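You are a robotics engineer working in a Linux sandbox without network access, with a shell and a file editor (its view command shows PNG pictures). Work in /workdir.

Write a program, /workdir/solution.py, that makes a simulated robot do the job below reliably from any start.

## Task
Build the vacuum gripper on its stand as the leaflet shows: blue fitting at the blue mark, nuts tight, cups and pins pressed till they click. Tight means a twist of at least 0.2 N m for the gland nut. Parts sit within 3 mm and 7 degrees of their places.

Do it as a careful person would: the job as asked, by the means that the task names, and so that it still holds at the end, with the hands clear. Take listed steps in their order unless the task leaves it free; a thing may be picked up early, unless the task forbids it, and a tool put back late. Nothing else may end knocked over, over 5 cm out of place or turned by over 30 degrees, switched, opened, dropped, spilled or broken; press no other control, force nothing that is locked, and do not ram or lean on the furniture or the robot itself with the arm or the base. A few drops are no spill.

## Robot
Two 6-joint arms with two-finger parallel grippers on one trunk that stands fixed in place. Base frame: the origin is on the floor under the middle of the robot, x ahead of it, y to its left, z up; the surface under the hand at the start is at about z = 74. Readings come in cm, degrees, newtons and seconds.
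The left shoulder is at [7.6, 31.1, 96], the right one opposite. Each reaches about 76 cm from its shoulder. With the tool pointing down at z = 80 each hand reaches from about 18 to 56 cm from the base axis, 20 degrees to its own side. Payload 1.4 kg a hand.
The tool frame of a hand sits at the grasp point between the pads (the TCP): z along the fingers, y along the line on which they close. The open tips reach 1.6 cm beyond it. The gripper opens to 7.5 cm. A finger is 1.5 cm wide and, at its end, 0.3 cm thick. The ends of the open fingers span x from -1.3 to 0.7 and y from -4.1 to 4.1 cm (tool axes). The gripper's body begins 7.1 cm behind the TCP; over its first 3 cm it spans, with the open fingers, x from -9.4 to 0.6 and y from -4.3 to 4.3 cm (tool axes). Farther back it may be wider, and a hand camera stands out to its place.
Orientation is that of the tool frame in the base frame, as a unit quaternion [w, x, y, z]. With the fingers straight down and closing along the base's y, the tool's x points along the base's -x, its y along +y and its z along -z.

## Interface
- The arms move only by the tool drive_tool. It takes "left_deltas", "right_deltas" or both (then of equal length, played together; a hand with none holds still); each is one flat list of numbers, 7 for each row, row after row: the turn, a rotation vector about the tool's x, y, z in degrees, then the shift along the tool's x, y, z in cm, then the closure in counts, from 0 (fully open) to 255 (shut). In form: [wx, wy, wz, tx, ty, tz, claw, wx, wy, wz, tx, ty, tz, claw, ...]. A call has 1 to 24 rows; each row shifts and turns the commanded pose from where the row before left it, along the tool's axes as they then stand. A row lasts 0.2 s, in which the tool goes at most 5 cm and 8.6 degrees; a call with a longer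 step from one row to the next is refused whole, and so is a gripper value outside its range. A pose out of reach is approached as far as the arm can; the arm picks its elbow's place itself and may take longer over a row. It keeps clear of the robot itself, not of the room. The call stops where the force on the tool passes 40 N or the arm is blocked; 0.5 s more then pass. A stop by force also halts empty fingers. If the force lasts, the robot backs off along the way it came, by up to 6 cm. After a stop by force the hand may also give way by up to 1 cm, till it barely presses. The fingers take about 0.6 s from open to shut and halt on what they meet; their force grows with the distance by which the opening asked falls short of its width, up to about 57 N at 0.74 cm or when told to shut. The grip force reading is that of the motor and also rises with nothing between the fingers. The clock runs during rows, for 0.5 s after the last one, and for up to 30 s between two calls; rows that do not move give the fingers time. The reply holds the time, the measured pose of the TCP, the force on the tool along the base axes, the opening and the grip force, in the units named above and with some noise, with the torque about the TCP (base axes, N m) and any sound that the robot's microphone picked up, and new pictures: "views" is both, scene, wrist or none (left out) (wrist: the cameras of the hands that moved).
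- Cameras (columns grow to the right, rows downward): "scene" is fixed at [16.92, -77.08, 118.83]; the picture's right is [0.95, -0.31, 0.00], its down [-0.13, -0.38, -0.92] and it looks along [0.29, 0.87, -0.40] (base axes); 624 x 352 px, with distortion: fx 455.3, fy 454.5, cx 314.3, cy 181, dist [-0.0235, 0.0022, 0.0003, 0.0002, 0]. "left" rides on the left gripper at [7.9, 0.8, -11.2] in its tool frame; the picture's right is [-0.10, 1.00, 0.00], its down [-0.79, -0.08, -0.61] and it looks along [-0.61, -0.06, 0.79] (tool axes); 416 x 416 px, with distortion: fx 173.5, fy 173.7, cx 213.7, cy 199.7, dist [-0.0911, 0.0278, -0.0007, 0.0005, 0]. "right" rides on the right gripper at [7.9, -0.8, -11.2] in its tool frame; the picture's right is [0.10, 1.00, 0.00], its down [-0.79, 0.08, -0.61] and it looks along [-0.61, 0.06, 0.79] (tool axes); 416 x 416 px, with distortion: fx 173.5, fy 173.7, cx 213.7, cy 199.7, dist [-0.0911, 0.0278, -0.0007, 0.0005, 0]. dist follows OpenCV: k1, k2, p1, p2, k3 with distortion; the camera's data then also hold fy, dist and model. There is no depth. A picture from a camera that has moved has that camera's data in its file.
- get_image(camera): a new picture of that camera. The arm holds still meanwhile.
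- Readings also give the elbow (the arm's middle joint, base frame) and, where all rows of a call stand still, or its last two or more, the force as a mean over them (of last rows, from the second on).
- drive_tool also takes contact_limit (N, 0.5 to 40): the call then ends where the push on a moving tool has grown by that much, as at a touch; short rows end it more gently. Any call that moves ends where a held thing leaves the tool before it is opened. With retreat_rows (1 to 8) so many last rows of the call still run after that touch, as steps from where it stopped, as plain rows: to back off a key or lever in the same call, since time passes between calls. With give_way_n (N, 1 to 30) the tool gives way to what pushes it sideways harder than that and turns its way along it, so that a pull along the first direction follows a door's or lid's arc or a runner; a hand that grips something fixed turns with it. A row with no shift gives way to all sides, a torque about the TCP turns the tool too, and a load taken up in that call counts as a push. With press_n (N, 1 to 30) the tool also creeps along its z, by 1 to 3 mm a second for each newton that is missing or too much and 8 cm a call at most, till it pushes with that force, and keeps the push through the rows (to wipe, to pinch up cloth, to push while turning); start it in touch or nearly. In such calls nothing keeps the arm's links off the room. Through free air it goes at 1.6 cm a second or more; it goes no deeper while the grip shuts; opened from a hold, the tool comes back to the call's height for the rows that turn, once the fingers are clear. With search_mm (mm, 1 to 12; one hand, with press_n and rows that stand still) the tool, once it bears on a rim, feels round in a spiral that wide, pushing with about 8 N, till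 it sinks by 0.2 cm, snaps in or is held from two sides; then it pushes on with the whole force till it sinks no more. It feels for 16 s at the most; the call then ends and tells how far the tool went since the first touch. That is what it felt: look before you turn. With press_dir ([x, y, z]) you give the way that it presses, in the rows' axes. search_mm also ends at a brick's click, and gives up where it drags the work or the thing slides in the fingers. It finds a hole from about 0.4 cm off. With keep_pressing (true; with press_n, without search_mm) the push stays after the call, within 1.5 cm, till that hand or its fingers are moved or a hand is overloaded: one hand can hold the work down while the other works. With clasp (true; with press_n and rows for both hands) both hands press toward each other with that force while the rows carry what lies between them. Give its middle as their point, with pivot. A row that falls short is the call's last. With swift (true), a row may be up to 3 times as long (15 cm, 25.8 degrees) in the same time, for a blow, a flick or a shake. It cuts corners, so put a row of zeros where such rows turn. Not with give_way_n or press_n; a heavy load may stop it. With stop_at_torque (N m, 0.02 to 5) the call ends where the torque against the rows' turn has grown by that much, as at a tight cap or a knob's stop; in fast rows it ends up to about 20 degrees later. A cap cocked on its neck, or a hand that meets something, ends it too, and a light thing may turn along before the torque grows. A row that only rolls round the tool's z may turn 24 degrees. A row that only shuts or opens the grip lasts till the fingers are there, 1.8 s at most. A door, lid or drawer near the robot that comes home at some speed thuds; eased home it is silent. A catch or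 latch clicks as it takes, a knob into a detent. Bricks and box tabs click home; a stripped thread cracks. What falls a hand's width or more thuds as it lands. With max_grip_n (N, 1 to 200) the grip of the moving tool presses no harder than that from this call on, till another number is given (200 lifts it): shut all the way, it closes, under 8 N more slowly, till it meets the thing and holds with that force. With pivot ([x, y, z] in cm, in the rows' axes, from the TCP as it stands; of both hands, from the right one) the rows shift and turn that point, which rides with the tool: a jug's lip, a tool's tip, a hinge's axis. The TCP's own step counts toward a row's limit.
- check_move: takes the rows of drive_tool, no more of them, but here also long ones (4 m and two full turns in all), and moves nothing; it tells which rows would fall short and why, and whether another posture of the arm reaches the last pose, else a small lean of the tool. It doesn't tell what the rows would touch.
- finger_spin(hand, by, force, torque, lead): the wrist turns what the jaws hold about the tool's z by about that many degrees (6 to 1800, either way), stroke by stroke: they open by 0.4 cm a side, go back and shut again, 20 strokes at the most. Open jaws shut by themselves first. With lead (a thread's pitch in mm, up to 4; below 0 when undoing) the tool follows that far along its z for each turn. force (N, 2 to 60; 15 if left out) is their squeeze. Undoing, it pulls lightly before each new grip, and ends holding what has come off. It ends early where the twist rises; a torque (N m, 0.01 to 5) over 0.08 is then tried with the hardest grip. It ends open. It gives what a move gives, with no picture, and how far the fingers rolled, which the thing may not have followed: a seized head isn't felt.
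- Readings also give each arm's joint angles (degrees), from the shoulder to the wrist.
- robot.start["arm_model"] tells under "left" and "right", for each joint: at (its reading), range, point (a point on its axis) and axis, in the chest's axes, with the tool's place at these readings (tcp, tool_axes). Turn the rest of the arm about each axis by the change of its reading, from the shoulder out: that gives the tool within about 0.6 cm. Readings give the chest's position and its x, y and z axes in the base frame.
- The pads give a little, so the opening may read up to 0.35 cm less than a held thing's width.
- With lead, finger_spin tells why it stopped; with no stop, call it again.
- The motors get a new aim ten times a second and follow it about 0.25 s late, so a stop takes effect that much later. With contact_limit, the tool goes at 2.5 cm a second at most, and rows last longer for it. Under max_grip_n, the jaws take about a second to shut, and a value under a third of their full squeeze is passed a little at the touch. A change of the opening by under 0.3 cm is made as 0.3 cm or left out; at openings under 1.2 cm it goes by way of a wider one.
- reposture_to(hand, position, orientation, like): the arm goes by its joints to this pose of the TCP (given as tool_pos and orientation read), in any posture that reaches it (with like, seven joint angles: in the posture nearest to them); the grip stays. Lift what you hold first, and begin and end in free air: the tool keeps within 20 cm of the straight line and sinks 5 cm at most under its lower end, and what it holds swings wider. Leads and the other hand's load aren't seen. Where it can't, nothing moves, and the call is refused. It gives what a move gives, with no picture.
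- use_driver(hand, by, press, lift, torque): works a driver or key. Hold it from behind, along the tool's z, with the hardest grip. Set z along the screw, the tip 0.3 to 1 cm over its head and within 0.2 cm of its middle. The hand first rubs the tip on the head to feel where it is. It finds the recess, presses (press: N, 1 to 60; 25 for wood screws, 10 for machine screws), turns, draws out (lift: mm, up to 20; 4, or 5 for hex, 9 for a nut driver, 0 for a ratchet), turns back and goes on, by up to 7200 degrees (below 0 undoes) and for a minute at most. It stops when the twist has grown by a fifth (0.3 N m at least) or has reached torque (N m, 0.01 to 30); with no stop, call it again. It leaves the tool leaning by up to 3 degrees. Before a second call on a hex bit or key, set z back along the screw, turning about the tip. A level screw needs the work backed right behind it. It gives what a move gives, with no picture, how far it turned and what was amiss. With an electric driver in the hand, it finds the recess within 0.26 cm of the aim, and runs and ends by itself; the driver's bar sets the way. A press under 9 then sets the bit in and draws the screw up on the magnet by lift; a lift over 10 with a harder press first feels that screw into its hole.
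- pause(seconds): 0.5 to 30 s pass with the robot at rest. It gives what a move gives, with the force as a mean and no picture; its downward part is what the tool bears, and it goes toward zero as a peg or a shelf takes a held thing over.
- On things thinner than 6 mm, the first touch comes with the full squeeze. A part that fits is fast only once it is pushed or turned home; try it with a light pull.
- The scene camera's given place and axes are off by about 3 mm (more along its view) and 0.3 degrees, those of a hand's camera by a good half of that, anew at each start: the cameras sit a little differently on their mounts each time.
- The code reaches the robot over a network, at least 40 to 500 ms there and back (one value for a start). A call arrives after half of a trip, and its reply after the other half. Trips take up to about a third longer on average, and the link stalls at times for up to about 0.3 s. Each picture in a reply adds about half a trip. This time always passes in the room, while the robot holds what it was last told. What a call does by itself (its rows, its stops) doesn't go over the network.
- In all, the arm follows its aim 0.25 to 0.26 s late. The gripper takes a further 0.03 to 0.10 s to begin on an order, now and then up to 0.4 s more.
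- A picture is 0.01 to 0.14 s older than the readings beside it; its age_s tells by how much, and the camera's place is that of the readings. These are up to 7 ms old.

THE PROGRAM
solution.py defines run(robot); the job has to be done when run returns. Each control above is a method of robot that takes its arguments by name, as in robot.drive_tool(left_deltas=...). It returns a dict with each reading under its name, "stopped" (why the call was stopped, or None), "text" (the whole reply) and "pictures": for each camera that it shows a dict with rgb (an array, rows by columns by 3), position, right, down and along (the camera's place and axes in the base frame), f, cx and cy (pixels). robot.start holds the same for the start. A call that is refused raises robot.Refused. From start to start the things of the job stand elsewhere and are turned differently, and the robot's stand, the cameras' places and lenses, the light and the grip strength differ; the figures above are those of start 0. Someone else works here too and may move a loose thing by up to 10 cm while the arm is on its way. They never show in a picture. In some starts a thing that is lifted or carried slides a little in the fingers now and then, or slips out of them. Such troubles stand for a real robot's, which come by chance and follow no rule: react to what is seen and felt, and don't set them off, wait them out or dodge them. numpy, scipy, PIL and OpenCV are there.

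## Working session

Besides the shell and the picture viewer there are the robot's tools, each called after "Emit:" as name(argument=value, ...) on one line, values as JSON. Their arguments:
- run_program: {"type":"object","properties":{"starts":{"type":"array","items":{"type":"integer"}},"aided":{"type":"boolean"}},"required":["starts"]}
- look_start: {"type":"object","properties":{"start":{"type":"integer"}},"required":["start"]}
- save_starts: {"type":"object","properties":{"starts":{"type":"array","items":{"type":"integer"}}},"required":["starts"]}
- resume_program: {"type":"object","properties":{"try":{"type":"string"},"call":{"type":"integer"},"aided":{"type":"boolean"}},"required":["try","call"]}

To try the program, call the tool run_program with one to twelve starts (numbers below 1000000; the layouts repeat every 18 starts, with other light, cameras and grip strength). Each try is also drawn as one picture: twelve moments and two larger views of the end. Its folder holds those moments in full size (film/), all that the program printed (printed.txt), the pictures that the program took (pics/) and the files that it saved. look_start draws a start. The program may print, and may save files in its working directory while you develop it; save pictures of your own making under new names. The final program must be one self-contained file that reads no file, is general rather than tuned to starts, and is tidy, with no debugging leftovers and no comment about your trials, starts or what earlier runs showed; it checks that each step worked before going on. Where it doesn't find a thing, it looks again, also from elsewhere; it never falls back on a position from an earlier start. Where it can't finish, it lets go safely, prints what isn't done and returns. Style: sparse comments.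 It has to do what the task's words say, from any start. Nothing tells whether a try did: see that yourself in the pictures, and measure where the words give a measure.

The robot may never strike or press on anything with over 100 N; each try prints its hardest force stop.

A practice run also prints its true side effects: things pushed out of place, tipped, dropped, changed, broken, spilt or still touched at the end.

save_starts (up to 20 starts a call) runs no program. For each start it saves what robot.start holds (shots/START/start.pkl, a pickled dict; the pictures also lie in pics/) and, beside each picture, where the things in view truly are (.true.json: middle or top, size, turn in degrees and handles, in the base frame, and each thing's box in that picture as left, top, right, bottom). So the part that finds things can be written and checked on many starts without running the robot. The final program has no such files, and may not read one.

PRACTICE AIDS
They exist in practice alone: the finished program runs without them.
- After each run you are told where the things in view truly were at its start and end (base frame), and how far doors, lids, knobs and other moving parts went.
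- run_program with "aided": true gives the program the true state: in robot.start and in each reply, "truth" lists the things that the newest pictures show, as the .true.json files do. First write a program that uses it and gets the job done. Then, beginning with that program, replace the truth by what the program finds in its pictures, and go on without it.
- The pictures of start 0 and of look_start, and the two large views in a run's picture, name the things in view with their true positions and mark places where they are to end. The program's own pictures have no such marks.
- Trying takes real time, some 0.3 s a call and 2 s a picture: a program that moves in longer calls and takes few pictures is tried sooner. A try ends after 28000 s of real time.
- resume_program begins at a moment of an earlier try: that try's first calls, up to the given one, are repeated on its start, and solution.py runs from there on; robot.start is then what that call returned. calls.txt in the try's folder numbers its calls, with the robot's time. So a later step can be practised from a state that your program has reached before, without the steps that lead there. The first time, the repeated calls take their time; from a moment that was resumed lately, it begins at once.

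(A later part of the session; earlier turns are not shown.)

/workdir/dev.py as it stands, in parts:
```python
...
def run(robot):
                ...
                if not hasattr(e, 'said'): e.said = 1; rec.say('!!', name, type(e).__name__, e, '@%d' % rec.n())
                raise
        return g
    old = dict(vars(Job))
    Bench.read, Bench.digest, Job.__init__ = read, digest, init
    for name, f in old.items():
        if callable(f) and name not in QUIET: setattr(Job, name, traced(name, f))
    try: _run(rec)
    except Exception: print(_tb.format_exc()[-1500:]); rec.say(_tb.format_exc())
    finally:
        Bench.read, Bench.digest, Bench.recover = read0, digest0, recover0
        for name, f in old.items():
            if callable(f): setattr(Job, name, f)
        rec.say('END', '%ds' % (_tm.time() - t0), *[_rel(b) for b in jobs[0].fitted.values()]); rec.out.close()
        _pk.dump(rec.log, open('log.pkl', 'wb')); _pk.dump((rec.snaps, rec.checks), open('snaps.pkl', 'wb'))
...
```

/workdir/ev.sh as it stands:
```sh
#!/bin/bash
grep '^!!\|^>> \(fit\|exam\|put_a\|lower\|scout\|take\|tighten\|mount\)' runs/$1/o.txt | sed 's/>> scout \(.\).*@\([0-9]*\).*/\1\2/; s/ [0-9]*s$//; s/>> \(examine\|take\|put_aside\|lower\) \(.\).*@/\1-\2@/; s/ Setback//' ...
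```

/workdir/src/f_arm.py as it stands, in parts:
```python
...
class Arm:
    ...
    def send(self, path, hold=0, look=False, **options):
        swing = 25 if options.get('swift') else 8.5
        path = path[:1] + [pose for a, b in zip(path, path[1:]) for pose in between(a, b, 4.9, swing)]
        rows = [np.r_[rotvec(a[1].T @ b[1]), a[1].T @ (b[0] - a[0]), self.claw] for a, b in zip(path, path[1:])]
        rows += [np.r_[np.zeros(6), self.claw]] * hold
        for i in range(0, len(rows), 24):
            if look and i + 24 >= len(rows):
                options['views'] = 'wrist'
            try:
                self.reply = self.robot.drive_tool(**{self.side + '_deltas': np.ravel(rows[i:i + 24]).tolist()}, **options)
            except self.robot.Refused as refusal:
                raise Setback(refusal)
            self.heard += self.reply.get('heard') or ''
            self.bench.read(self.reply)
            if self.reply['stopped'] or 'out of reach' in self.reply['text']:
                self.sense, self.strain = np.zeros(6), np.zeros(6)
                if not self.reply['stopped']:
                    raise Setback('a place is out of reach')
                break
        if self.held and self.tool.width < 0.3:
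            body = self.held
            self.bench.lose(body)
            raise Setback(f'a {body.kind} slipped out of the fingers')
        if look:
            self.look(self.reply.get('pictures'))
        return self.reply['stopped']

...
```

Emit:
run_program(starts=[55,56,57,58,60,61,62,63,65,67,69,71], aided=true)

```text
start 55: the program ran to its end; ended at 1705 s after 851 calls; force stops 1, the hardest at 49 N; side effects: none; picture: runs/023_start55/film.png
truly, at the start (base frame, cm): gripper manifold middle [24.5, 8.9, 75.5], turned 98.0 degrees; bronze filter middle [27.3, 36.0, 76.4], turned -61.0 degrees; cup stem middle [35.2, 40.3, 77.3], turned -61.0 degrees; bronze filter middle [29.2, 32.5, 76.4], turned -61.0 degrees; cup stem middle [37.1, 36.8, 77.3], turned -61.0 degrees; bronze filter middle [31.1, 29.0, 76.4], turned -61.0 degrees; cup stem middle [39.0, 33.3, 77.3], turned -61.0 degrees; bronze filter middle [33.0, 25.5, 76.4], turned -61.0 degrees; cup stem middle [40.9, 29.8, 77.3], turned -61.0 degrees; gland nut middle [22.5, -9.7, 75.5], turned -83.0 degrees; suction cup middle [28.3, -9.1, 75.8], turned -83.0 degrees; gland nut middle [23.1, -14.5, 75.5], turned -83.0 degrees; suction cup middle [28.9, -13.8, 75.8], turned -83.0 degrees; gland nut middle [23.6, -19.3, 75.5], turned -83.0 degrees; suction cup middle [29.4, -18.6, 75.8], turned -83.0 degrees; gland nut middle [24.2, -24.0, 75.5], turned -83.0 degrees
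truly, at the end (base frame, cm): gripper manifold middle [41.0, 2.5, 78.1], turned -90.0 degrees; cup stem middle [41.9, 11.7, 81.1], turned -79.0 degrees; cup stem middle [41.8, 5.6, 81.1], turned -99.0 degrees; cup stem middle [41.8, -0.6, 81.1], turned -79.0 degrees; cup stem middle [41.8, -6.7, 81.1], turned -79.0 degrees; gland nut middle [41.9, 11.7, 79.7], turned -87.0 degrees; suction cup middle [41.9, 11.8, 84.0], turned -41.0 degrees; gland nut middle [41.8, 5.6, 79.7], turned -30.0 degrees; suction cup middle [41.8, 5.5, 84.0], turned -42.0 degrees; gland nut middle [41.8, -0.6, 79.7], turned -163.0 degrees; suction cup middle [41.8, -0.6, 84.0], turned -115.0 degrees; gland nut middle [41.8, -6.7, 79.7], turned -161.0 degrees; suction cup middle [41.8, -6.7, 84.0], turned -116.0 degrees; centring pin middle [41.8, -3.6, 79.9], turned -65.0 degrees; centring pin middle [41.8, 8.7, 79.9], turned -75.0 degrees; stem rack middle [33.8, 33.0, 74.9], turned -61.0 degrees
The vacuum gripper is built.

start 56: the program ran to its end; ended at 1964 s after 973 calls; force stops 0; side effects: none; picture: runs/023_start56/film.png
truly, at the start (base frame, cm): gripper manifold middle [50.8, -15.8, 75.5], turned -91.0 degrees; bronze filter middle [22.8, 30.8, 76.4], turned -98.0 degrees; cup stem middle [31.7, 29.5, 77.3], turned -98.0 degrees; bronze filter middle [22.3, 26.8, 76.4], turned -98.0 degrees; cup stem middle [31.2, 25.5, 77.3], turned -98.0 degrees; bronze filter middle [21.7, 22.8, 76.4], turned -98.0 degrees; cup stem middle [30.6, 21.6, 77.3], turned -98.0 degrees; bronze filter middle [21.2, 18.9, 76.4], turned -98.0 degrees; cup stem middle [30.1, 17.6, 77.3], turned -98.0 degrees; gland nut middle [30.0, -11.5, 75.5], turned -93.0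 degrees; suction cup middle [35.8, -11.8, 75.8], turned -93.0 degrees; gland nut middle [29.7, -16.3, 75.5], turned -93.0 degrees; suction cup middle [35.5, -16.6, 75.8], turned -93.0 degrees; gland nut middle [29.4, -21.1, 75.5], turned -93.0 degrees; suction cup middle [35.2, -21.4, 75.8], turned -93.0 degrees; gland nut middle [29.2, -25.8, 75.5], turned -93.0 degrees
truly, at the end (base frame, cm): gripper manifold middle [41.0, 7.5, 78.1], turned -90.0 degrees; cup stem middle [41.9, 16.7, 81.1], turned -105.0 degrees; cup stem middle [41.8, 10.6, 81.1], turned -104.0 degrees; cup stem middle [41.9, 4.5, 81.1], turned -80.0 degrees; cup stem middle [41.9, -1.7, 81.1], turned -91.0 degrees; gland nut middle [41.8, 16.8, 79.7], turned -79.0 degrees; suction cup middle [41.9, 16.8, 84.0], turned -60.0 degrees; gland nut middle [41.8, 10.6, 79.7], turned -80.0 degrees; suction cup middle [41.8, 10.5, 84.0], turned -71.0 degrees; gland nut middle [41.8, 4.5, 79.7], turned -130.0 degrees; suction cup middle [41.9, -1.7, 84.0], turned -113.0 degrees; gland nut middle [41.8, -1.7, 79.7], turned -142.0 degrees; suction cup middle [41.9, 4.5, 84.0], turned -74.0 degrees; centring pin middle [41.8, 13.7, 79.9], turned -29.0 degrees; centring pin middle [41.8, 1.4, 79.9], turned -30.0 degrees; stem rack middle [26.6, 24.2, 74.9], turned -98.0 degrees
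The vacuum gripper is built.

start 57: the program ran to its end; ended at 2766 s after 1299 calls; force stops 1, the hardest at 40 N; side effects: gr cup is still touched; picture: runs/023_start57/film.png
truly, at the start (base frame, cm): gripper manifold middle [32.0, 3.7, 75.5], turned 48.0 degrees; bronze filter middle [37.5, 32.1, 76.4], turned -105.0 degrees; cup stem middle [46.2, 29.7, 77.3], turned -105.0 degrees; bronze filter middle [36.5, 28.2, 76.4], turned -105.0 degrees; cup stem middle [45.1, 25.9, 77.3], turned -105.0 degrees; bronze filter middle [35.4, 24.3, 76.4], turned -105.0 degrees; cup stem middle [44.1, 22.0, 77.3], turned -105.0 degrees; bronze filter middle [34.4, 20.5, 76.4], turned -105.0 degrees; cup stem middle [43.1, 18.1, 77.3], turned -105.0 degrees; gland nut middle [51.7, -23.0, 75.5], turned -94.0 degrees; suction cup middle [57.5, -23.4, 75.8], turned -94.0 degrees; gland nut middle [51.4, -27.8, 75.5], turned -94.0 degrees; suction cup middle [57.1, -28.2, 75.8], turned -94.0 degrees; gland nut middle [51.0, -32.6, 75.5], turned -94.0 degrees; suction cup middle [56.8, -33.0, 75.8], turned -94.0 degrees; gland nut middle [50.6, -37.3, 75.5], turned -94.0 degrees
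truly, at the end (base frame, cm): gripper manifold middle [46.0, -2.5, 78.1], turned -90.0 degrees; cup stem middle [46.9, 6.8, 81.1], turned -125.0 degrees; cup stem middle [46.8, 0.6, 81.1], turned -128.0 degrees; cup stem middle [46.9, -5.6, 81.1], turned -121.0 degrees; cup stem middle [46.9, -11.7, 81.1], turned -123.0 degrees; gland nut middle [46.8, 6.8, 79.7], turned -78.0 degrees; suction cup middle [40.3, 16.0, 75.0], turned 29.0 degrees; gland nut middle [46.8, 0.6, 79.7], turned -90.0 degrees; suction cup middle [62.0, 11.3, 75.0], turned -53.0 degrees; gland nut middle [46.8, -5.5, 79.7], turned -89.0 degrees; suction cup middle [52.0, 11.8, 74.7], turned 45.0 degrees; gland nut middle [46.8, -11.7, 79.7], turned -100.0 degrees; suction cup middle [46.7, 6.6, 86.1], turned -55.0 degrees; centring pin middle [40.8, 27.0, 77.1], turned -105.0 degrees; centring pin middle [39.8, 23.2, 77.1], turned -105.0 degrees; stem rack middle [40.3, 25.1, 74.9], turned -105.0 degrees
^^^^^^^^^^^^^^^^^^
  File "solution.py", line 1438, in insert
    entered = self.feed(arm, body, seat, rim, depth, offsets[odds.argmax()] * (0.5 if body is self.bar else 1))
  File "solution.py", line 1705, in g
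    try: return f(j, *a, **k)
                ~^^^^^^^^^^^^
  File "solution.py", line 1416, in feed
    self.align(arm, body, target)
    ~~~~~~~~~~^^^^^^^^^^^^^^^^^^^
  File "solution.py", line 1409, in align
    self.steer(arm, body, raised(rim(), height), 0.5)
    ~~~~~~~~~~^^^^^^^^^^^^^^^^^^^^^^^^^^^^^^^^^^^^^^^
  File "solution.py", line 1369, in steer
    arm.creep(body.p, shift, turn * gain * (not arm.tool.bound), rows, **options)
    ~~~~~~~~~^^^^^^^^^^^^^^^^^^^^^^^^^^^^^^^^^^^^^^^^^^^^^^^^^^^^^^^^^^^^^^^^^^^^
  File "solution.py", line 1058, in creep
    return self.drive([self.tool.q + aside * min(i / 2, 1) + down * i / rows for i in range(1, rows + 1)], **options)
           ~~~~~~~~~~^^^^^^^^^^^^^^^^^^^^^^^^^^^^^^^^^^^^^^^^^^^^^^^^^^^^^^^^^^^^^^^^^^^^^^^^^^^^^^^^^^^^^^^^^^^^^^^^
  File "solution.py", line 986, in drive
    stopped = self.send(path, **options)
  File "solution.py", line 953, in send
    self.reply = self.robot.drive_tool(**{self.side + '_deltas': np.ravel(rows[i:i + 24]).tolist()}, **options)
                 ~~~~~~~~~~~~~~~~~~~~~^^^^^^^^^^^^^^^^^^^^^^^^^^^^^^^^^^^^^^^^^^^^^^^^^^^^^^^^^^^^^^^^^^^^^^^^^
  File "solution.py", line 1651, in g
    assert len(s.log) < LIMIT, 'call limit'
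           ^^^^^^^^^^^^^^^^^^
AssertionError: call limit

start 58: the program ran to its end; ended at 2199 s after 1299 calls; force stops 1, the hardest at 40 N; side effects: gr cup is still touched; picture: runs/023_start58/film.png
truly, at the start (base frame, cm): gripper manifold middle [23.7, 8.6, 75.5], turned 85.0 degrees; bronze filter middle [22.4, 36.5, 76.4], turned -91.0 degrees; cup stem middle [31.4, 36.4, 77.3], turned -91.0 degrees; bronze filter middle [22.4, 32.5, 76.4], turned -91.0 degrees; cup stem middle [31.4, 32.4, 77.3], turned -91.0 degrees; bronze filter middle [22.3, 28.5, 76.4], turned -91.0 degrees; cup stem middle [31.3, 28.4, 77.3], turned -91.0 degrees; bronze filter middle [22.3, 24.5, 76.4], turned -91.0 degrees; cup stem middle [31.3, 24.4, 77.3], turned -91.0 degrees; gland nut middle [40.1, -13.6, 75.5], turned -97.0 degrees; suction cup middle [45.8, -14.3, 75.8], turned -97.0 degrees; gland nut middle [39.5, -18.3, 75.5], turned -97.0 degrees; suction cup middle [45.2, -19.1, 75.8], turned -97.0 degrees; gland nut middle [38.9, -23.1, 75.5], turned -97.0 degrees; suction cup middle [44.6, -23.8, 75.8], turned -97.0 degrees; gland nut middle [38.3, -27.9, 75.5], turned -97.0 degrees
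truly, at the end (base frame, cm): gripper manifold middle [40.9, 7.5, 78.1], turned -90.0 degrees; cup stem middle [41.8, 16.7, 81.1], turned -114.0 degrees; cup stem middle [41.8, 10.5, 81.1], turned -108.0 degrees; cup stem middle [41.8, 4.4, 81.1], turned -134.0 degrees; cup stem middle [41.7, -1.7, 81.1], turned -137.0 degrees; gland nut middle [41.8, 16.7, 79.7], turned -84.0 degrees; suction cup middle [25.8, 12.3, 74.7], turned 115.0 degrees; gland nut middle [41.8, 10.6, 79.7], turned -83.0 degrees; suction cup middle [47.9, 22.4, 74.7], turned 36.0 degrees; gland nut middle [41.8, 4.4, 79.7], turned -94.0 degrees; suction cup middle [28.6, 11.5, 74.7], turned -58.0 degrees; gland nut middle [41.8, -1.7, 79.7], turned -92.0 degrees; suction cup middle [42.0, 17.0, 86.7], turned -24.0 degrees; centring pin middle [26.9, 32.4, 77.1], turned -91.0 degrees; centring pin middle [26.8, 28.4, 77.1], turned -91.0 degrees; gripper leaflet middle [61.4, 17.6, 87.3], turned -74.0 degrees
Traceback (most recent call last):
  File "solution.py", line 1714, in run
    try: _run(rec)
         ~~~~^^^^^
  File "solution.py", line 1632, in run
    Job(robot).run()
    ~~~~~~~~~~~~~~^^
  File "solution.py", line 1617, in run
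    self.fitted[kind, x] = self.persist(self.tighten, x) if kind == 'twist' else self.persist(self.fit, kind, x)
                                                                                 ~~~~~~~~~~~~^^^^^^^^^^^^^^^^^^^
  File "solution.py", line 1600, in persist
    return step(*arguments)
  File "solution.py", line 1705, in g
    try: return f(j, *a, **k)
                ~^^^^^^^^^^^^
  File "solution.py", line 1500, in fit
    self.insert(arm, part, seat, rim, depth, kind in ('cup', 'pin'))
    ~~~~~~~~~~~^^^^^^^^^^^^^^^^^^^^^^^^^^^^^^^^^^^^^^^^^^^^^^^^^^^^^
  File "solution.py", line 1438, in insert
    entered = self.feed(arm, body, seat, rim, depth, offsets[odds.argmax()] * (0.5 if body is self.bar else 1))
  File "solution.py", line 1705, in g
    try: return f(j, *a, **k)
                ~^^^^^^^^^^^^
  File "solution.py", line 1424, in feed
    arm.look()
    ~~~~~~~~^^
  File "solution.py", line 1002, in look
    pictures = pictures or self.robot.get_image(camera=self.side)['pictures']
                           ~~~~~~~~~~~~~~~~~~~~^^^^^^^^^^^^^^^^^^
  File "solution.py", line 1651, in g
    assert len(s.log) < LIMIT, 'call limit'
           ^^^^^^^^^^^^^^^^^^
AssertionError: call limit

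start 60: the program ran to its end; ended at 2185 s after 1299 calls; force stops 1, the hardest at 40 N; side effects: gr nut is still touched; gr cup is still touched; picture: runs/023_start60/film.png
truly, at the start (base frame, cm): gripper manifold middle [31.0, -8.0, 75.5], turned 93.0 degrees; bronze filter middle [41.2, 34.5, 76.4], turned -128.0 degrees; cup stem middle [48.3, 29.0, 77.3], turned -128.0 degrees; bronze filter middle [38.7, 31.4, 76.4], turned -128.0 degrees; cup stem middle [45.8, 25.8, 77.3], turned -128.0 degrees; bronze filter middle [36.3, 28.2, 76.4], turned -128.0 degrees; cup stem middle [43.3, 22.7, 77.3], turned -128.0 degrees; bronze filter middle [33.8, 25.1, 76.4], turned -128.0 degrees; cup stem middle [40.9, 19.5, 77.3], turned -128.0 degrees; gland nut middle [49.6, -21.9, 75.5], turned -97.0 degrees; suction cup middle [55.3, -22.6, 75.8], turned -97.0 degrees; gland nut middle [48.9, -26.6, 75.5], turned -97.0 degrees; suction cup middle [54.7, -27.4, 75.8], turned -97.0 degrees; gland nut middle [48.3, -31.4, 75.5], turned -97.0 degrees; suction cup middle [54.1, -32.1, 75.8], turned -97.0 degrees; gland nut middle [47.7, -36.1, 75.5], turned -97.0 degrees
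truly, at the end (base frame, cm): gripper manifold middle [50.9, -2.5, 78.1], turned -90.0 degrees; cup stem middle [51.9, 6.8, 81.1], turned -148.0 degrees; cup stem middle [51.8, 0.6, 81.1], turned -144.0 degrees; cup stem middle [51.7, -5.5, 81.1], turned -147.0 degrees; bronze filter middle [58.7, -12.3, 74.5], turned -163.0 degrees; cup stem middle [40.9, 19.5, 77.3], turned -128.0 degrees; gland nut middle [51.8, 6.8, 79.7], turned -109.0 degrees; suction cup middle [32.9, -13.0, 74.7], turned -109.0 degrees; gland nut middle [51.8, 0.6, 79.7], turned -83.0 degrees; suction cup middle [45.6, 1.4, 74.7], turned 126.0 degrees; gland nut middle [51.8, -5.5, 79.7], turned -109.0 degrees; suction cup middle [29.3, -22.2, 74.7], turned -108.0 degrees; gland nut middle [47.7, -36.2, 75.5], turned -97.0 degrees; suction cup middle [49.9, 5.9, 81.2], turned -87.0 degrees; centring pin middle [42.3, 28.6, 77.1], turned -128.0 degrees; centring pin middle [39.8, 25.4, 77.1], turned -128.0 degrees
Gave up at +9 cm along the manifold: a fallen filter is out of reach.
ion.py", line 1632, in run
    Job(robot).run()
    ~~~~~~~~~~~~~~^^
  File "solution.py", line 1617, in run
    self.fitted[kind, x] = self.persist(self.tighten, x) if kind == 'twist' else self.persist(self.fit, kind, x)
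                                                                                 ~~~~~~~~~~~~^^^^^^^^^^^^^^^^^^^
  File "solution.py", line 1600, in persist
    return step(*arguments)
  File "solution.py", line 1705, in g
    try: return f(j, *a, **k)
                ~^^^^^^^^^^^^
  File "solution.py", line 1500, in fit
    self.insert(arm, part, seat, rim, depth, kind in ('cup', 'pin'))
    ~~~~~~~~~~~^^^^^^^^^^^^^^^^^^^^^^^^^^^^^^^^^^^^^^^^^^^^^^^^^^^^^
  File "solution.py", line 1442, in insert
    arm.relax()
    ~~~~~~~~~^^
  File "solution.py", line 999, in relax
    self.drive(list(np.linspace(self.tool.q, self.tool.q + back, 3 + int(self.tool.load / 8))[1:]), keep=0)
    ~~~~~~~~~~^^^^^^^^^^^^^^^^^^^^^^^^^^^^^^^^^^^^^^^^^^^^^^^^^^^^^^^^^^^^^^^^^^^^^^^^^^^^^^^^^^^^^^^^^^^^^
  File "solution.py", line 986, in drive
    stopped = self.send(path, **options)
  File "solution.py", line 953, in send
    self.reply = self.robot.drive_tool(**{self.side + '_deltas': np.ravel(rows[i:i + 24]).tolist()}, **options)
                 ~~~~~~~~~~~~~~~~~~~~~^^^^^^^^^^^^^^^^^^^^^^^^^^^^^^^^^^^^^^^^^^^^^^^^^^^^^^^^^^^^^^^^^^^^^^^^^
  File "solution.py", line 1651, in g
    assert len(s.log) < LIMIT, 'call limit'
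           ^^^^^^^^^^^^^^^^^^
AssertionError: call limit

start 61: the program ran to its end; ended at 2082 s after 998 calls; force stops 0; side effects: none; picture: runs/023_start61/film.png
truly, at the start (base frame, cm): gripper manifold middle [27.9, -3.1, 75.5], turned 93.0 degrees; bronze filter middle [20.9, 33.8, 76.4], turned -64.0 degrees; cup stem middle [29.0, 37.7, 77.3], turned -64.0 degrees; bronze filter middle [22.6, 30.2, 76.4], turned -64.0 degrees; cup stem middle [30.7, 34.1, 77.3], turned -64.0 degrees; bronze filter middle [24.3, 26.6, 76.4], turned -64.0 degrees; cup stem middle [32.4, 30.5, 77.3], turned -64.0 degrees; bronze filter middle [26.1, 23.0, 76.4], turned -64.0 degrees; cup stem middle [34.2, 26.9, 77.3], turned -64.0 degrees; gland nut middle [40.4, -16.8, 75.5], turned -90.0 degrees; suction cup middle [46.2, -16.7, 75.8], turned -90.0 degrees; gland nut middle [40.5, -21.6, 75.5], turned -90.0 degrees; suction cup middle [46.3, -21.5, 75.8], turned -90.0 degrees; gland nut middle [40.5, -26.4, 75.5], turned -90.0 degrees; suction cup middle [46.3, -26.3, 75.8], turned -90.0 degrees; gland nut middle [40.5, -31.2, 75.5], turned -90.0 degrees
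truly, at the end (base frame, cm): gripper manifold middle [40.9, 2.5, 78.1], turned -90.0 degrees; bronze filter middle [28.5, -13.8, 74.6], turned 65.0 degrees; cup stem middle [41.8, 5.5, 81.1], turned -124.0 degrees; cup stem middle [41.7, -0.5, 81.1], turned -77.0 degrees; cup stem middle [34.2, 26.9, 77.3], turned -64.0 degrees; gland nut middle [41.8, 11.7, 79.7], turned -90.0 degrees; suction cup middle [30.8, -12.8, 74.7], turned -71.0 degrees; gland nut middle [41.8, 5.6, 79.7], turned -85.0 degrees; suction cup middle [41.9, 11.7, 84.0], turned -58.0 degrees; gland nut middle [41.8, -0.6, 79.7], turned -83.0 degrees; suction cup middle [41.8, 5.5, 84.0], turned -59.0 degrees; gland nut middle [39.7, -31.2, 75.5], turned -91.0 degrees; suction cup middle [41.8, -0.5, 84.0], turned -72.0 degrees; centring pin middle [41.8, 8.7, 79.9], turned -132.0 degrees; centring pin middle [41.8, -3.6, 79.9], turned -168.0 degrees; stem rack middle [27.6, 30.4, 74.9], turned -64.0 degrees
Gave up at +9 cm along the manifold: a filter is nowhere to be seen.
Not done: filter at +9 cm, stem at +9 cm, nut at +9 cm, twist at +9 cm, cup at +9 cm.

start 62: the program ran to its end; ended at 2349 s after 1299 calls; force stops 0; side effects: gr cup is still touched; picture: runs/023_start62/film.png
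truly, at the start (base frame, cm): gripper manifold middle [31.7, 1.2, 75.5], turned 100.0 degrees; bronze filter middle [33.7, 29.7, 76.4], turned -93.0 degrees; cup stem middle [42.7, 29.3, 77.3], turned -93.0 degrees; bronze filter middle [33.5, 25.7, 76.4], turned -93.0 degrees; cup stem middle [42.5, 25.3, 77.3], turned -93.0 degrees; bronze filter middle [33.4, 21.7, 76.4], turned -93.0 degrees; cup stem middle [42.4, 21.3, 77.3], turned -93.0 degrees; bronze filter middle [33.2, 17.7, 76.4], turned -93.0 degrees; cup stem middle [42.2, 17.3, 77.3], turned -93.0 degrees; gland nut middle [53.0, -23.6, 75.5], turned -90.0 degrees; suction cup middle [58.8, -23.6, 75.8], turned -90.0 degrees; gland nut middle [53.1, -28.4, 75.5], turned -90.0 degrees; suction cup middle [58.9, -28.4, 75.8], turned -90.0 degrees; gland nut middle [53.1, -33.2, 75.5], turned -90.0 degrees; suction cup middle [58.9, -33.2, 75.8], turned -90.0 degrees; gland nut middle [53.1, -38.0, 75.5], turned -90.0 degrees
truly, at the end (base frame, cm): gripper manifold middle [51.0, -2.5, 78.1], turned -90.0 degrees; cup stem middle [51.8, 6.8, 81.1], turned -112.0 degrees; cup stem middle [51.8, 0.7, 81.1], turned -115.0 degrees; cup stem middle [51.8, -5.5, 81.1], turned -102.0 degrees; cup stem middle [51.9, -11.7, 81.1], turned -124.0 degrees; gland nut middle [51.9, 6.8, 79.7], turned -90.0 degrees; suction cup middle [46.4, 6.0, 74.7], turned -117.0 degrees; gland nut middle [51.8, 0.6, 79.7], turned -76.0 degrees; suction cup middle [34.6, -13.6, 74.7], turned -129.0 degrees; gland nut middle [51.8, -5.5, 79.7], turned -84.0 degrees; suction cup middle [26.2, -19.7, 74.7], turned -126.0 degrees; gland nut middle [51.8, -11.7, 79.7], turned -100.0 degrees; suction cup middle [51.1, 6.6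, 85.0], turned -94.0 degrees; centring pin middle [37.9, 21.5, 77.1], turned -93.0 degrees; stem rack middle [38.0, 23.5, 74.9], turned -93.0 degrees; gripper leaflet middle [74.7, 1.1, 87.3], turned -86.0 degrees
^^^^^^^^^^^^^^^^^^^^^^^^^^^^^^
  File "solution.py", line 1438, in insert
    entered = self.feed(arm, body, seat, rim, depth, offsets[odds.argmax()] * (0.5 if body is self.bar else 1))
  File "solution.py", line 1705, in g
    try: return f(j, *a, **k)
                ~^^^^^^^^^^^^
  File "solution.py", line 1422, in feed
    self.steer(arm, body, target() if near else seat(), 0.35 if near else 0.2, sink, 7 if near else 3)
    ~~~~~~~~~~^^^^^^^^^^^^^^^^^^^^^^^^^^^^^^^^^^^^^^^^^^^^^^^^^^^^^^^^^^^^^^^^^^^^^^^^^^^^^^^^^^^^^^^^
  File "solution.py", line 1369, in steer
    arm.creep(body.p, shift, turn * gain * (not arm.tool.bound), rows, **options)
    ~~~~~~~~~^^^^^^^^^^^^^^^^^^^^^^^^^^^^^^^^^^^^^^^^^^^^^^^^^^^^^^^^^^^^^^^^^^^^
  File "solution.py", line 1058, in creep
    return self.drive([self.tool.q + aside * min(i / 2, 1) + down * i / rows for i in range(1, rows + 1)], **options)
           ~~~~~~~~~~^^^^^^^^^^^^^^^^^^^^^^^^^^^^^^^^^^^^^^^^^^^^^^^^^^^^^^^^^^^^^^^^^^^^^^^^^^^^^^^^^^^^^^^^^^^^^^^^
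  File "solution.py", line 986, in drive
    stopped = self.send(path, **options)
  File "solution.py", line 953, in send
    self.reply = self.robot.drive_tool(**{self.side + '_deltas': np.ravel(rows[i:i + 24]).tolist()}, **options)
                 ~~~~~~~~~~~~~~~~~~~~~^^^^^^^^^^^^^^^^^^^^^^^^^^^^^^^^^^^^^^^^^^^^^^^^^^^^^^^^^^^^^^^^^^^^^^^^^
  File "solution.py", line 1651, in g
    assert len(s.log) < LIMIT, 'call limit'
           ^^^^^^^^^^^^^^^^^^
AssertionError: call limit

start 63: the program ran to its end; ended at 1813 s after 919 calls; force stops 0; side effects: none; picture: runs/023_start63/film.png
truly, at the start (base frame, cm): gripper manifold middle [31.3, 8.5, 75.5], turned -59.0 degrees; bronze filter middle [33.9, 42.5, 76.4], turned -123.0 degrees; cup stem middle [41.5, 37.6, 77.3], turned -123.0 degrees; bronze filter middle [31.7, 39.1, 76.4], turned -123.0 degrees; cup stem middle [39.3, 34.2, 77.3], turned -123.0 degrees; bronze filter middle [29.6, 35.7, 76.4], turned -123.0 degrees; cup stem middle [37.1, 30.8, 77.3], turned -123.0 degrees; bronze filter middle [27.4, 32.4, 76.4], turned -123.0 degrees; cup stem middle [34.9, 27.5, 77.3], turned -123.0 degrees; gland nut middle [28.0, -15.0, 75.5], turned -58.0 degrees; suction cup middle [32.9, -11.9, 75.8], turned -58.0 degrees; gland nut middle [30.5, -19.1, 75.5], turned -58.0 degrees; suction cup middle [35.4, -16.0, 75.8], turned -58.0 degrees; gland nut middle [33.1, -23.2, 75.5], turned -58.0 degrees; suction cup middle [38.0, -20.1, 75.8], turned -58.0 degrees; gland nut middle [35.6, -27.2, 75.5], turned -58.0 degrees
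truly, at the end (base frame, cm): gripper manifold middle [46.0, 7.5, 78.1], turned -90.0 degrees; cup stem middle [46.8, 16.7, 81.1], turned -131.0 degrees; cup stem middle [46.8, 10.6, 81.1], turned -146.0 degrees; cup stem middle [46.8, 4.4, 81.1], turned -147.0 degrees; cup stem middle [46.9, -1.7, 81.1], turned -144.0 degrees; gland nut middle [46.8, 16.8, 79.7], turned -16.0 degrees; suction cup middle [46.8, 16.7, 84.0], turned -26.0 degrees; gland nut middle [46.8, 10.6, 79.7], turned -26.0 degrees; suction cup middle [46.9, -1.7, 84.0], turned -112.0 degrees; gland nut middle [46.8, 4.5, 79.7], turned -83.0 degrees; suction cup middle [46.8, 10.6, 84.0], turned -28.0 degrees; gland nut middle [46.9, -1.7, 79.7], turned -56.0 degrees; suction cup middle [46.8, 4.4, 84.0], turned -27.0 degrees; centring pin middle [46.8, 13.7, 80.0], turned -125.0 degrees; centring pin middle [46.8, 1.4, 79.9], turned -82.0 degrees; stem rack middle [34.5, 34.9, 74.9], turned -124.0 degrees
The vacuum gripper is built.

start 65: the program ran to its end; ended at 1384 s after 712 calls; force stops 0; side effects: none; picture: runs/023_start65/film.png
truly, at the start (base frame, cm): gripper manifold middle [29.3, 17.0, 75.5], turned -70.0 degrees; bronze filter middle [49.4, 28.5, 76.4], turned -119.0 degrees; cup stem middle [57.3, 24.1, 77.3], turned -119.0 degrees; bronze filter middle [47.5, 25.0, 76.4], turned -119.0 degrees; cup stem middle [55.4, 20.6, 77.3], turned -119.0 degrees; bronze filter middle [45.6, 21.5, 76.4], turned -119.0 degrees; cup stem middle [53.4, 17.1, 77.3], turned -119.0 degrees; bronze filter middle [43.6, 18.0, 76.4], turned -119.0 degrees; cup stem middle [51.5, 13.6, 77.3], turned -119.0 degrees; gland nut middle [32.2, -20.0, 75.5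], turned -71.0 degrees; suction cup middle [37.7, -18.1, 75.8], turned -71.0 degrees; gland nut middle [33.7, -24.5, 75.5], turned -71.0 degrees; suction cup middle [39.2, -22.6, 75.8], turned -71.0 degrees; gland nut middle [35.3, -29.0, 75.5], turned -71.0 degrees; suction cup middle [40.8, -27.2, 75.8], turned -71.0 degrees; gland nut middle [36.8, -33.6, 75.5], turned -71.0 degrees
truly, at the end (base frame, cm): gripper manifold middle [46.0, -2.5, 78.1], turned -90.0 degrees; cup stem middle [46.8, 6.7, 81.1], turned -136.0 degrees; cup stem middle [46.8, 0.6, 81.1], turned -126.0 degrees; cup stem middle [46.8, -5.5, 81.1], turned -142.0 degrees; cup stem middle [46.8, -11.7, 81.1], turned -148.0 degrees; gland nut middle [46.8, 6.8, 79.7], turned -102.0 degrees; suction cup middle [46.8, 6.8, 84.0], turned -40.0 degrees; gland nut middle [46.8, 0.6, 79.7], turned 144.0 degrees; suction cup middle [46.8, 0.6, 84.0], turned -52.0 degrees; gland nut middle [46.8, -5.5, 79.7], turned -68.0 degrees; suction cup middle [46.8, -5.4, 84.1], turned -53.0 degrees; gland nut middle [46.8, -11.7, 79.7], turned -78.0 degrees; suction cup middle [46.8, -11.7, 84.0], turned -61.0 degrees; centring pin middle [46.8, 3.7, 79.9], turned -109.0 degrees; centring pin middle [46.8, -8.6, 79.9], turned -118.0 degrees; cup board middle [37.2, -25.8, 74.7], turned -71.0 degrees
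The vacuum gripper is built.

start 67: the program ran to its end; ended at 2485 s after 1297 calls; force stops 0; side effects: none; picture: runs/023_start67/film.png
truly, at the start (base frame, cm): gripper manifold middle [29.5, -1.2, 75.5], turned 90.0 degrees; bronze filter middle [21.2, 33.6, 76.4], turned -85.0 degrees; cup stem middle [30.2, 34.3, 77.3], turned -85.0 degrees; bronze filter middle [21.6, 29.6, 76.4], turned -85.0 degrees; cup stem middle [30.6, 30.3, 77.3], turned -85.0 degrees; bronze filter middle [21.9, 25.6, 76.4], turned -85.0 degrees; cup stem middle [30.9, 26.4, 77.3], turned -85.0 degrees; bronze filter middle [22.3, 21.6, 76.4], turned -85.0 degrees; cup stem middle [31.2, 22.4, 77.3], turned -85.0 degrees; gland nut middle [37.3, -18.1, 75.5], turned -69.0 degrees; suction cup middle [42.7, -16.0, 75.8], turned -69.0 degrees; gland nut middle [39.0, -22.6, 75.5], turned -69.0 degrees; suction cup middle [44.4, -20.5, 75.8], turned -69.0 degrees; gland nut middle [40.7, -27.0, 75.5], turned -69.0 degrees; suction cup middle [46.1, -25.0, 75.8], turned -69.0 degrees; gland nut middle [42.4, -31.5, 75.5], turned -69.0 degrees
truly, at the end (base frame, cm): gripper manifold middle [41.0, 2.5, 78.1], turned -90.0 degrees; cup stem middle [41.8, 11.8, 81.1], turned -135.0 degrees; cup stem middle [41.9, 5.6, 81.1], turned -146.0 degrees; cup stem middle [41.8, -0.5, 81.1], turned -68.0 degrees; cup stem middle [41.9, -6.7, 81.1], turned -68.0 degrees; gland nut middle [41.8, 11.8, 79.7], turned -56.0 degrees; suction cup middle [41.8, -0.5, 84.0], turned -93.0 degrees; gland nut middle [41.8, 5.6, 79.7], turned -66.0 degrees; suction cup middle [41.9, -6.7, 84.1], turned -45.0 degrees; gland nut middle [41.8, -0.5, 79.7], turned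 -66.0 degrees; suction cup middle [41.9, 11.8, 84.0], turned -57.0 degrees; gland nut middle [41.9, -6.7, 79.7], turned -66.0 degrees; suction cup middle [41.9, 5.6, 84.0], turned -38.0 degrees; centring pin middle [41.8, 8.7, 79.9], turned -157.0 degrees; centring pin middle [41.9, -3.6, 79.9], turned -14.0 degrees; red plug middle [24.0, 54.2, 74.6], turned 177.0 degrees
The vacuum gripper is built.

start 69: the program ran to its end; ended at 2347 s after 1299 calls; force stops 2, the hardest at 40 N; side effects: gr cup on the floor; gr cup is still touched; picture: runs/023_start69/film.png
truly, at the start (base frame, cm): gripper manifold middle [60.6, 12.2, 75.5], turned 93.0 degrees; bronze filter middle [40.4, 46.6, 76.4], turned -98.0 degrees; cup stem middle [49.4, 45.4, 77.3], turned -98.0 degrees; cup stem middle [48.8, 41.4, 77.3], turned -98.0 degrees; cup stem middle [48.3, 37.5, 77.3], turned -98.0 degrees; cup stem middle [47.7, 33.5, 77.3], turned -98.0 degrees; gland nut middle [35.4, -6.8, 75.5], turned -62.0 degrees; suction cup middle [40.5, -4.1, 75.8], turned -62.0 degrees; gland nut middle [37.6, -11.0, 75.5], turned -62.0 degrees; suction cup middle [42.8, -8.3, 75.8], turned -62.0 degrees; gland nut middle [39.9, -15.3, 75.5], turned -62.0 degrees; suction cup middle [45.0, -12.6, 75.8], turned -62.0 degrees; gland nut middle [42.1, -19.5, 75.5], turned -62.0 degrees; suction cup middle [47.3, -16.8, 75.8], turned -62.0 degrees; centring pin middle [44.4, 42.1, 77.1], turned -98.0 degrees; centring pin middle [43.8, 38.1, 77.1], turned -98.0 degrees
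truly, at the end (base frame, cm): gripper manifold middle [51.0, 12.5, 78.1], turned -90.0 degrees; cup stem middle [51.9, 15.5, 81.1], turned -119.0 degrees; cup stem middle [51.9, 9.4, 81.1], turned -120.0 degrees; cup stem middle [51.8, 3.3, 81.1], turned -124.0 degrees; gland nut middle [51.9, 21.7, 79.7], turned -125.0 degrees; suction cup middle [51.8, 21.7, 84.0], turned -39.0 degrees; gland nut middle [51.8, 15.5, 79.7], turned -47.0 degrees; suction cup middle [27.1, -16.1, 75.0], turned 114.0 degrees; gland nut middle [51.8, 9.4, 79.7], turned -54.0 degrees; suction cup middle [30.2, 9.2, 74.7], turned 111.0 degrees; gland nut middle [51.9, 3.2, 79.7], turned -58.0 degrees; suction cup middle [26.5, 30.2, 0.7], turned 153.0 degrees; centring pin middle [44.4, 42.0, 77.1], turned -98.0 degrees; centring pin middle [43.8, 38.0, 77.1], turned -98.0 degrees; cup board middle [41.1, -11.7, 74.7], turned -62.0 degrees; cell middle [48.8, -57.1, 75.7], turned -90.0 degrees
05, in g
    try: return f(j, *a, **k)
                ~^^^^^^^^^^^^
  File "solution.py", line 1497, in fit
    self.take(arm, part, lambda: pinch(kind, part.p, first, tilt))
    ~~~~~~~~~^^^^^^^^^^^^^^^^^^^^^^^^^^^^^^^^^^^^^^^^^^^^^^^^^^^^^
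  File "solution.py", line 1705, in g
    try: return f(j, *a, **k)
                ~^^^^^^^^^^^^
  File "solution.py", line 1396, in take
    arm.lift(3.5, 0.8, look=True)
    ~~~~~~~~^^^^^^^^^^^^^^^^^^^^^
  File "solution.py", line 1022, in lift
    return self.move(raised(self.tool.pose, height), stride, **options)
           ~~~~~~~~~^^^^^^^^^^^^^^^^^^^^^^^^^^^^^^^^^^^^^^^^^^^^^^^^^^^
  File "solution.py", line 1019, in move
    return self.follow(between(self.tool.pose, pose, stride, 6), **options)
           ~~~~~~~~~~~^^^^^^^^^^^^^^^^^^^^^^^^^^^^^^^^^^^^^^^^^^^^^^^^^^^^^
  File "solution.py", line 1016, in follow
    return self.drive([self.joints(pose) for pose in poses], **options)
           ~~~~~~~~~~^^^^^^^^^^^^^^^^^^^^^^^^^^^^^^^^^^^^^^^^^^^^^^^^^^
  File "solution.py", line 986, in drive
    stopped = self.send(path, **options)
  File "solution.py", line 953, in send
    self.reply = self.robot.drive_tool(**{self.side + '_deltas': np.ravel(rows[i:i + 24]).tolist()}, **options)
                 ~~~~~~~~~~~~~~~~~~~~~^^^^^^^^^^^^^^^^^^^^^^^^^^^^^^^^^^^^^^^^^^^^^^^^^^^^^^^^^^^^^^^^^^^^^^^^^
  File "solution.py", line 1651, in g
    assert len(s.log) < LIMIT, 'call limit'
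           ^^^^^^^^^^^^^^^^^^
AssertionError: call limit

start 71: the program ran to its end; ended at 1229 s after 637 calls; force stops 0; side effects: none; picture: runs/023_start71/film.png
truly, at the start (base frame, cm): gripper manifold middle [26.2, -1.6, 75.5], turned 46.0 degrees; bronze filter middle [38.7, 24.8, 76.4], turned -89.0 degrees; cup stem middle [47.7, 25.0, 77.3], turned -89.0 degrees; bronze filter middle [38.8, 20.8, 76.4], turned -89.0 degrees; cup stem middle [47.8, 21.0, 77.3], turned -89.0 degrees; bronze filter middle [38.9, 16.8, 76.4], turned -89.0 degrees; cup stem middle [47.9, 17.0, 77.3], turned -89.0 degrees; bronze filter middle [39.0, 12.8, 76.4], turned -89.0 degrees; cup stem middle [48.0, 13.0, 77.3], turned -89.0 degrees; gland nut middle [34.6, -26.2, 75.5], turned -108.0 degrees; suction cup middle [40.1, -28.0, 75.8], turned -108.0 degrees; gland nut middle [33.1, -30.8, 75.5], turned -108.0 degrees; suction cup middle [38.6, -32.6, 75.8], turned -108.0 degrees; gland nut middle [31.6, -35.4, 75.5], turned -108.0 degrees; suction cup middle [37.1, -37.2, 75.8], turned -108.0 degrees; gland nut middle [30.1, -39.9, 75.5], turned -108.0 degrees
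truly, at the end (base frame, cm): gripper manifold middle [41.0, -7.5, 78.1], turned -90.0 degrees; cup stem middle [41.9, 1.7, 81.1], turned -106.0 degrees; cup stem middle [41.9, -4.5, 81.1], turned -103.0 degrees; cup stem middle [41.8, -10.6, 81.1], turned -124.0 degrees; cup stem middle [41.8, -16.7, 81.1], turned -125.0 degrees; gland nut middle [41.9, 1.7, 79.7], turned -105.0 degrees; suction cup middle [41.9, 1.7, 84.0], turned -77.0 degrees; gland nut middle [41.8, -4.4, 79.7], turned -107.0 degrees; suction cup middle [41.9, -4.5, 84.0], turned -88.0 degrees; gland nut middle [41.8, -10.6, 79.7], turned -105.0 degrees; suction cup middle [41.8, -10.6, 84.0], turned -86.0 degrees; gland nut middle [41.8, -16.7, 79.7], turned -84.0 degrees; suction cup middle [41.8, -16.7, 84.0], turned -87.0 degrees; centring pin middle [41.8, -1.4, 79.9], turned -77.0 degrees; centring pin middle [41.8, -13.7, 79.9], turned -126.0 degrees; cup board middle [35.1, -34.0, 74.7], turned -108.0 degrees
The vacuum gripper is built.
```

```bash
cd /workdir; sed -i 's/print(_tb.format_exc()\[-1500:\])/print(_tb.format_exc()[-60:])/' dev.py; for s in 55 56 57 58 60 61 62 63 65 67 69 71; do echo "== $s"; ./ev.sh 023_start$s '!!' 400 | sed 's/ [lr][0-9]\+//g; s/examine-[^ ]* //g; s/take-\(.\)@[0-9]*/\1/; s/!! found [a-z]* \(\[[^]]*\]\) \[[^]]*\] @[0-9]* *\(~[^]]*\]y[-0-9]* t[0-9]*\)\?/F/; s/!! fit a [a-z]* //; s/ out of the fingers//; s/^fit //' | cut -c1-110 | head -7; done
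```

```text
== 55
filter 3.08 @132 l !! take a filter is gone @134 
filter 3.08 @135 F l 
filter 9.23 @154 l !! take something is in the way of the arm @159 
filter 9.23 @160 l put_aside-l@167 lower-l@168 has fallen over @177 
filter 9.23 @178 F r 
pin -6.155 @665 l !! take a pin is gone @667 
pin -6.155 @668 Fl 
== 56
filter 3.08 @58 l !! take a filter is gone @60 
filter 3.08 @61 F l !! take a filter is gone @66 
filter 3.08 @67 F l !! take a filter is gone @73 
filter 3.08 @74 F l 
filter 9.23 @96 l !! take a filter is gone @97 
filter 9.23 @98 F l !! take a filter is gone @103 
filter 9.23 @104 F r 
== 57
cup -9.23 @524 r does not go in @719 put_aside-r@720 !! put_aside a place is out of reach @720 put_aside-r@721
cup -9.23 @737 F r is gone @853 
cup -9.23 @854 r does not go in @11
cup -9.23 @1132 F r !! feed AssertionError call limit @1299 
== 58
nut 9.23 @407 r !! take a nut is gone @409 
nut 9.23 @410 F r 
cup -9.23 @494 l does not go in @728 put_aside-l@729 lower-l@731 
cup -9.23 @774 F r does not go in @980 put_aside-r@981 !! put_aside a place is out of reach @981 put_aside-r@9
cup -9.23 @1007 F r does not go in @1202 put_aside-r@1203 !! put_aside a place is out of reach @1203 put_aside
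cup -9.23 @1223 F r !! feed AssertionError call limit @1299 
== 60
filter 9.23 @74 r does not go in @204 put_aside-r@205 !! put_aside a place is out of reach @205 put_aside-r@20
filter 9.23 @218 F !! fit Unfinished a fallen filter is out of reach @222 
cup -9.23 @554 r does not go in @743 put_aside-r@744 lower-r@745 
cup -9.23 @755 F r does not go in @936 put_aside-r@937 !! put_aside a place is out of reach @937 put_aside-r@9
cup -9.23 @955 F r does not go in @1134 put_aside-r@1135 lower-r@1136 
cup -9.23 @1146 F r !! fit AssertionError call limit @1299 
== 61
mount @8 r !! mount the manifold is not yet on the stand @24 
filter -9.23 @43 r does not go in @174 put_aside-r@175 !! put_aside a place is out of reach @175 put_aside-r@1
filter -9.23 @190 F l 
filter 9.23 @243 l put_aside-l@249 lower-l@250 has fallen over @261 
filter 9.23 @262 F r put_aside-r@273 lower-r@275 has fallen over @285 
filter 9.23 @286 !! fit Unfinished a filter is nowhere to be seen @311 
cup -9.23 @607 r does not go in @792 put_aside-r@793 lower-r@794 
== 62
tighten -9.23 @188 !! tighten a nut binds before it is down @254 
cup -9.23 @572 r does not go in @767 put_aside-r@768 !! put_aside a place is out of reach @768 put_aside-r@769
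cup -9.23 @787 F r does not go in @983 put_aside-r@984 lower-r@986 
cup -9.23 @997 F r does not go in @1190 put_aside-r@1191 lower-r@1192 
cup -9.23 @1203 F r !! feed AssertionError call limit @1299 
== 63
cup -3.08 @524 l does not go in @733 put_aside-l@734 lower-l@735 
cup -3.08 @749 F l 
cup 9.23 @800 l put_aside-l@808 lower-l@810 has fallen over @819 
cup 9.23 @820 F l put_aside-l@831 lower-l@833 has fallen over @841 
cup 9.23 @842 F l 
== 65
== 67
mount @8 l !! mount a manifold slipped @19 
cup -9.23 @526 r does not go in @717 put_aside-r@718 lower-r@719 
cup -9.23 @729 F r does not go in @938 put_aside-r@939 lower-r@940 
cup -9.23 @950 F r 
cup 3.08 @1000 r put_aside-r@1006 lower-r@1008 has fallen over @1017 
cup 3.08 @1018 F r put_aside-r@1028 lower-r@1029 has fallen over @1039 
cup 3.08 @1040 F l put_aside-l@1051 lower-l@1052 has fallen over @1062 
== 69
cup -3.08 @550 l does not go in @749 put_aside-l@750 lower-l@752 
cup -3.08 @758 F l does not go in @973 put_aside-l@974 lower-l@975 
cup -3.08 @985 F l does not go in @1207 put_aside-l@1208 lower-l@1209 
cup -3.08 @1223 r put_aside-r@1253 lower-r@1255 has fallen over @1264 
cup -3.08 @1265 F l !! take AssertionError call limit @1299 
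== 71
```

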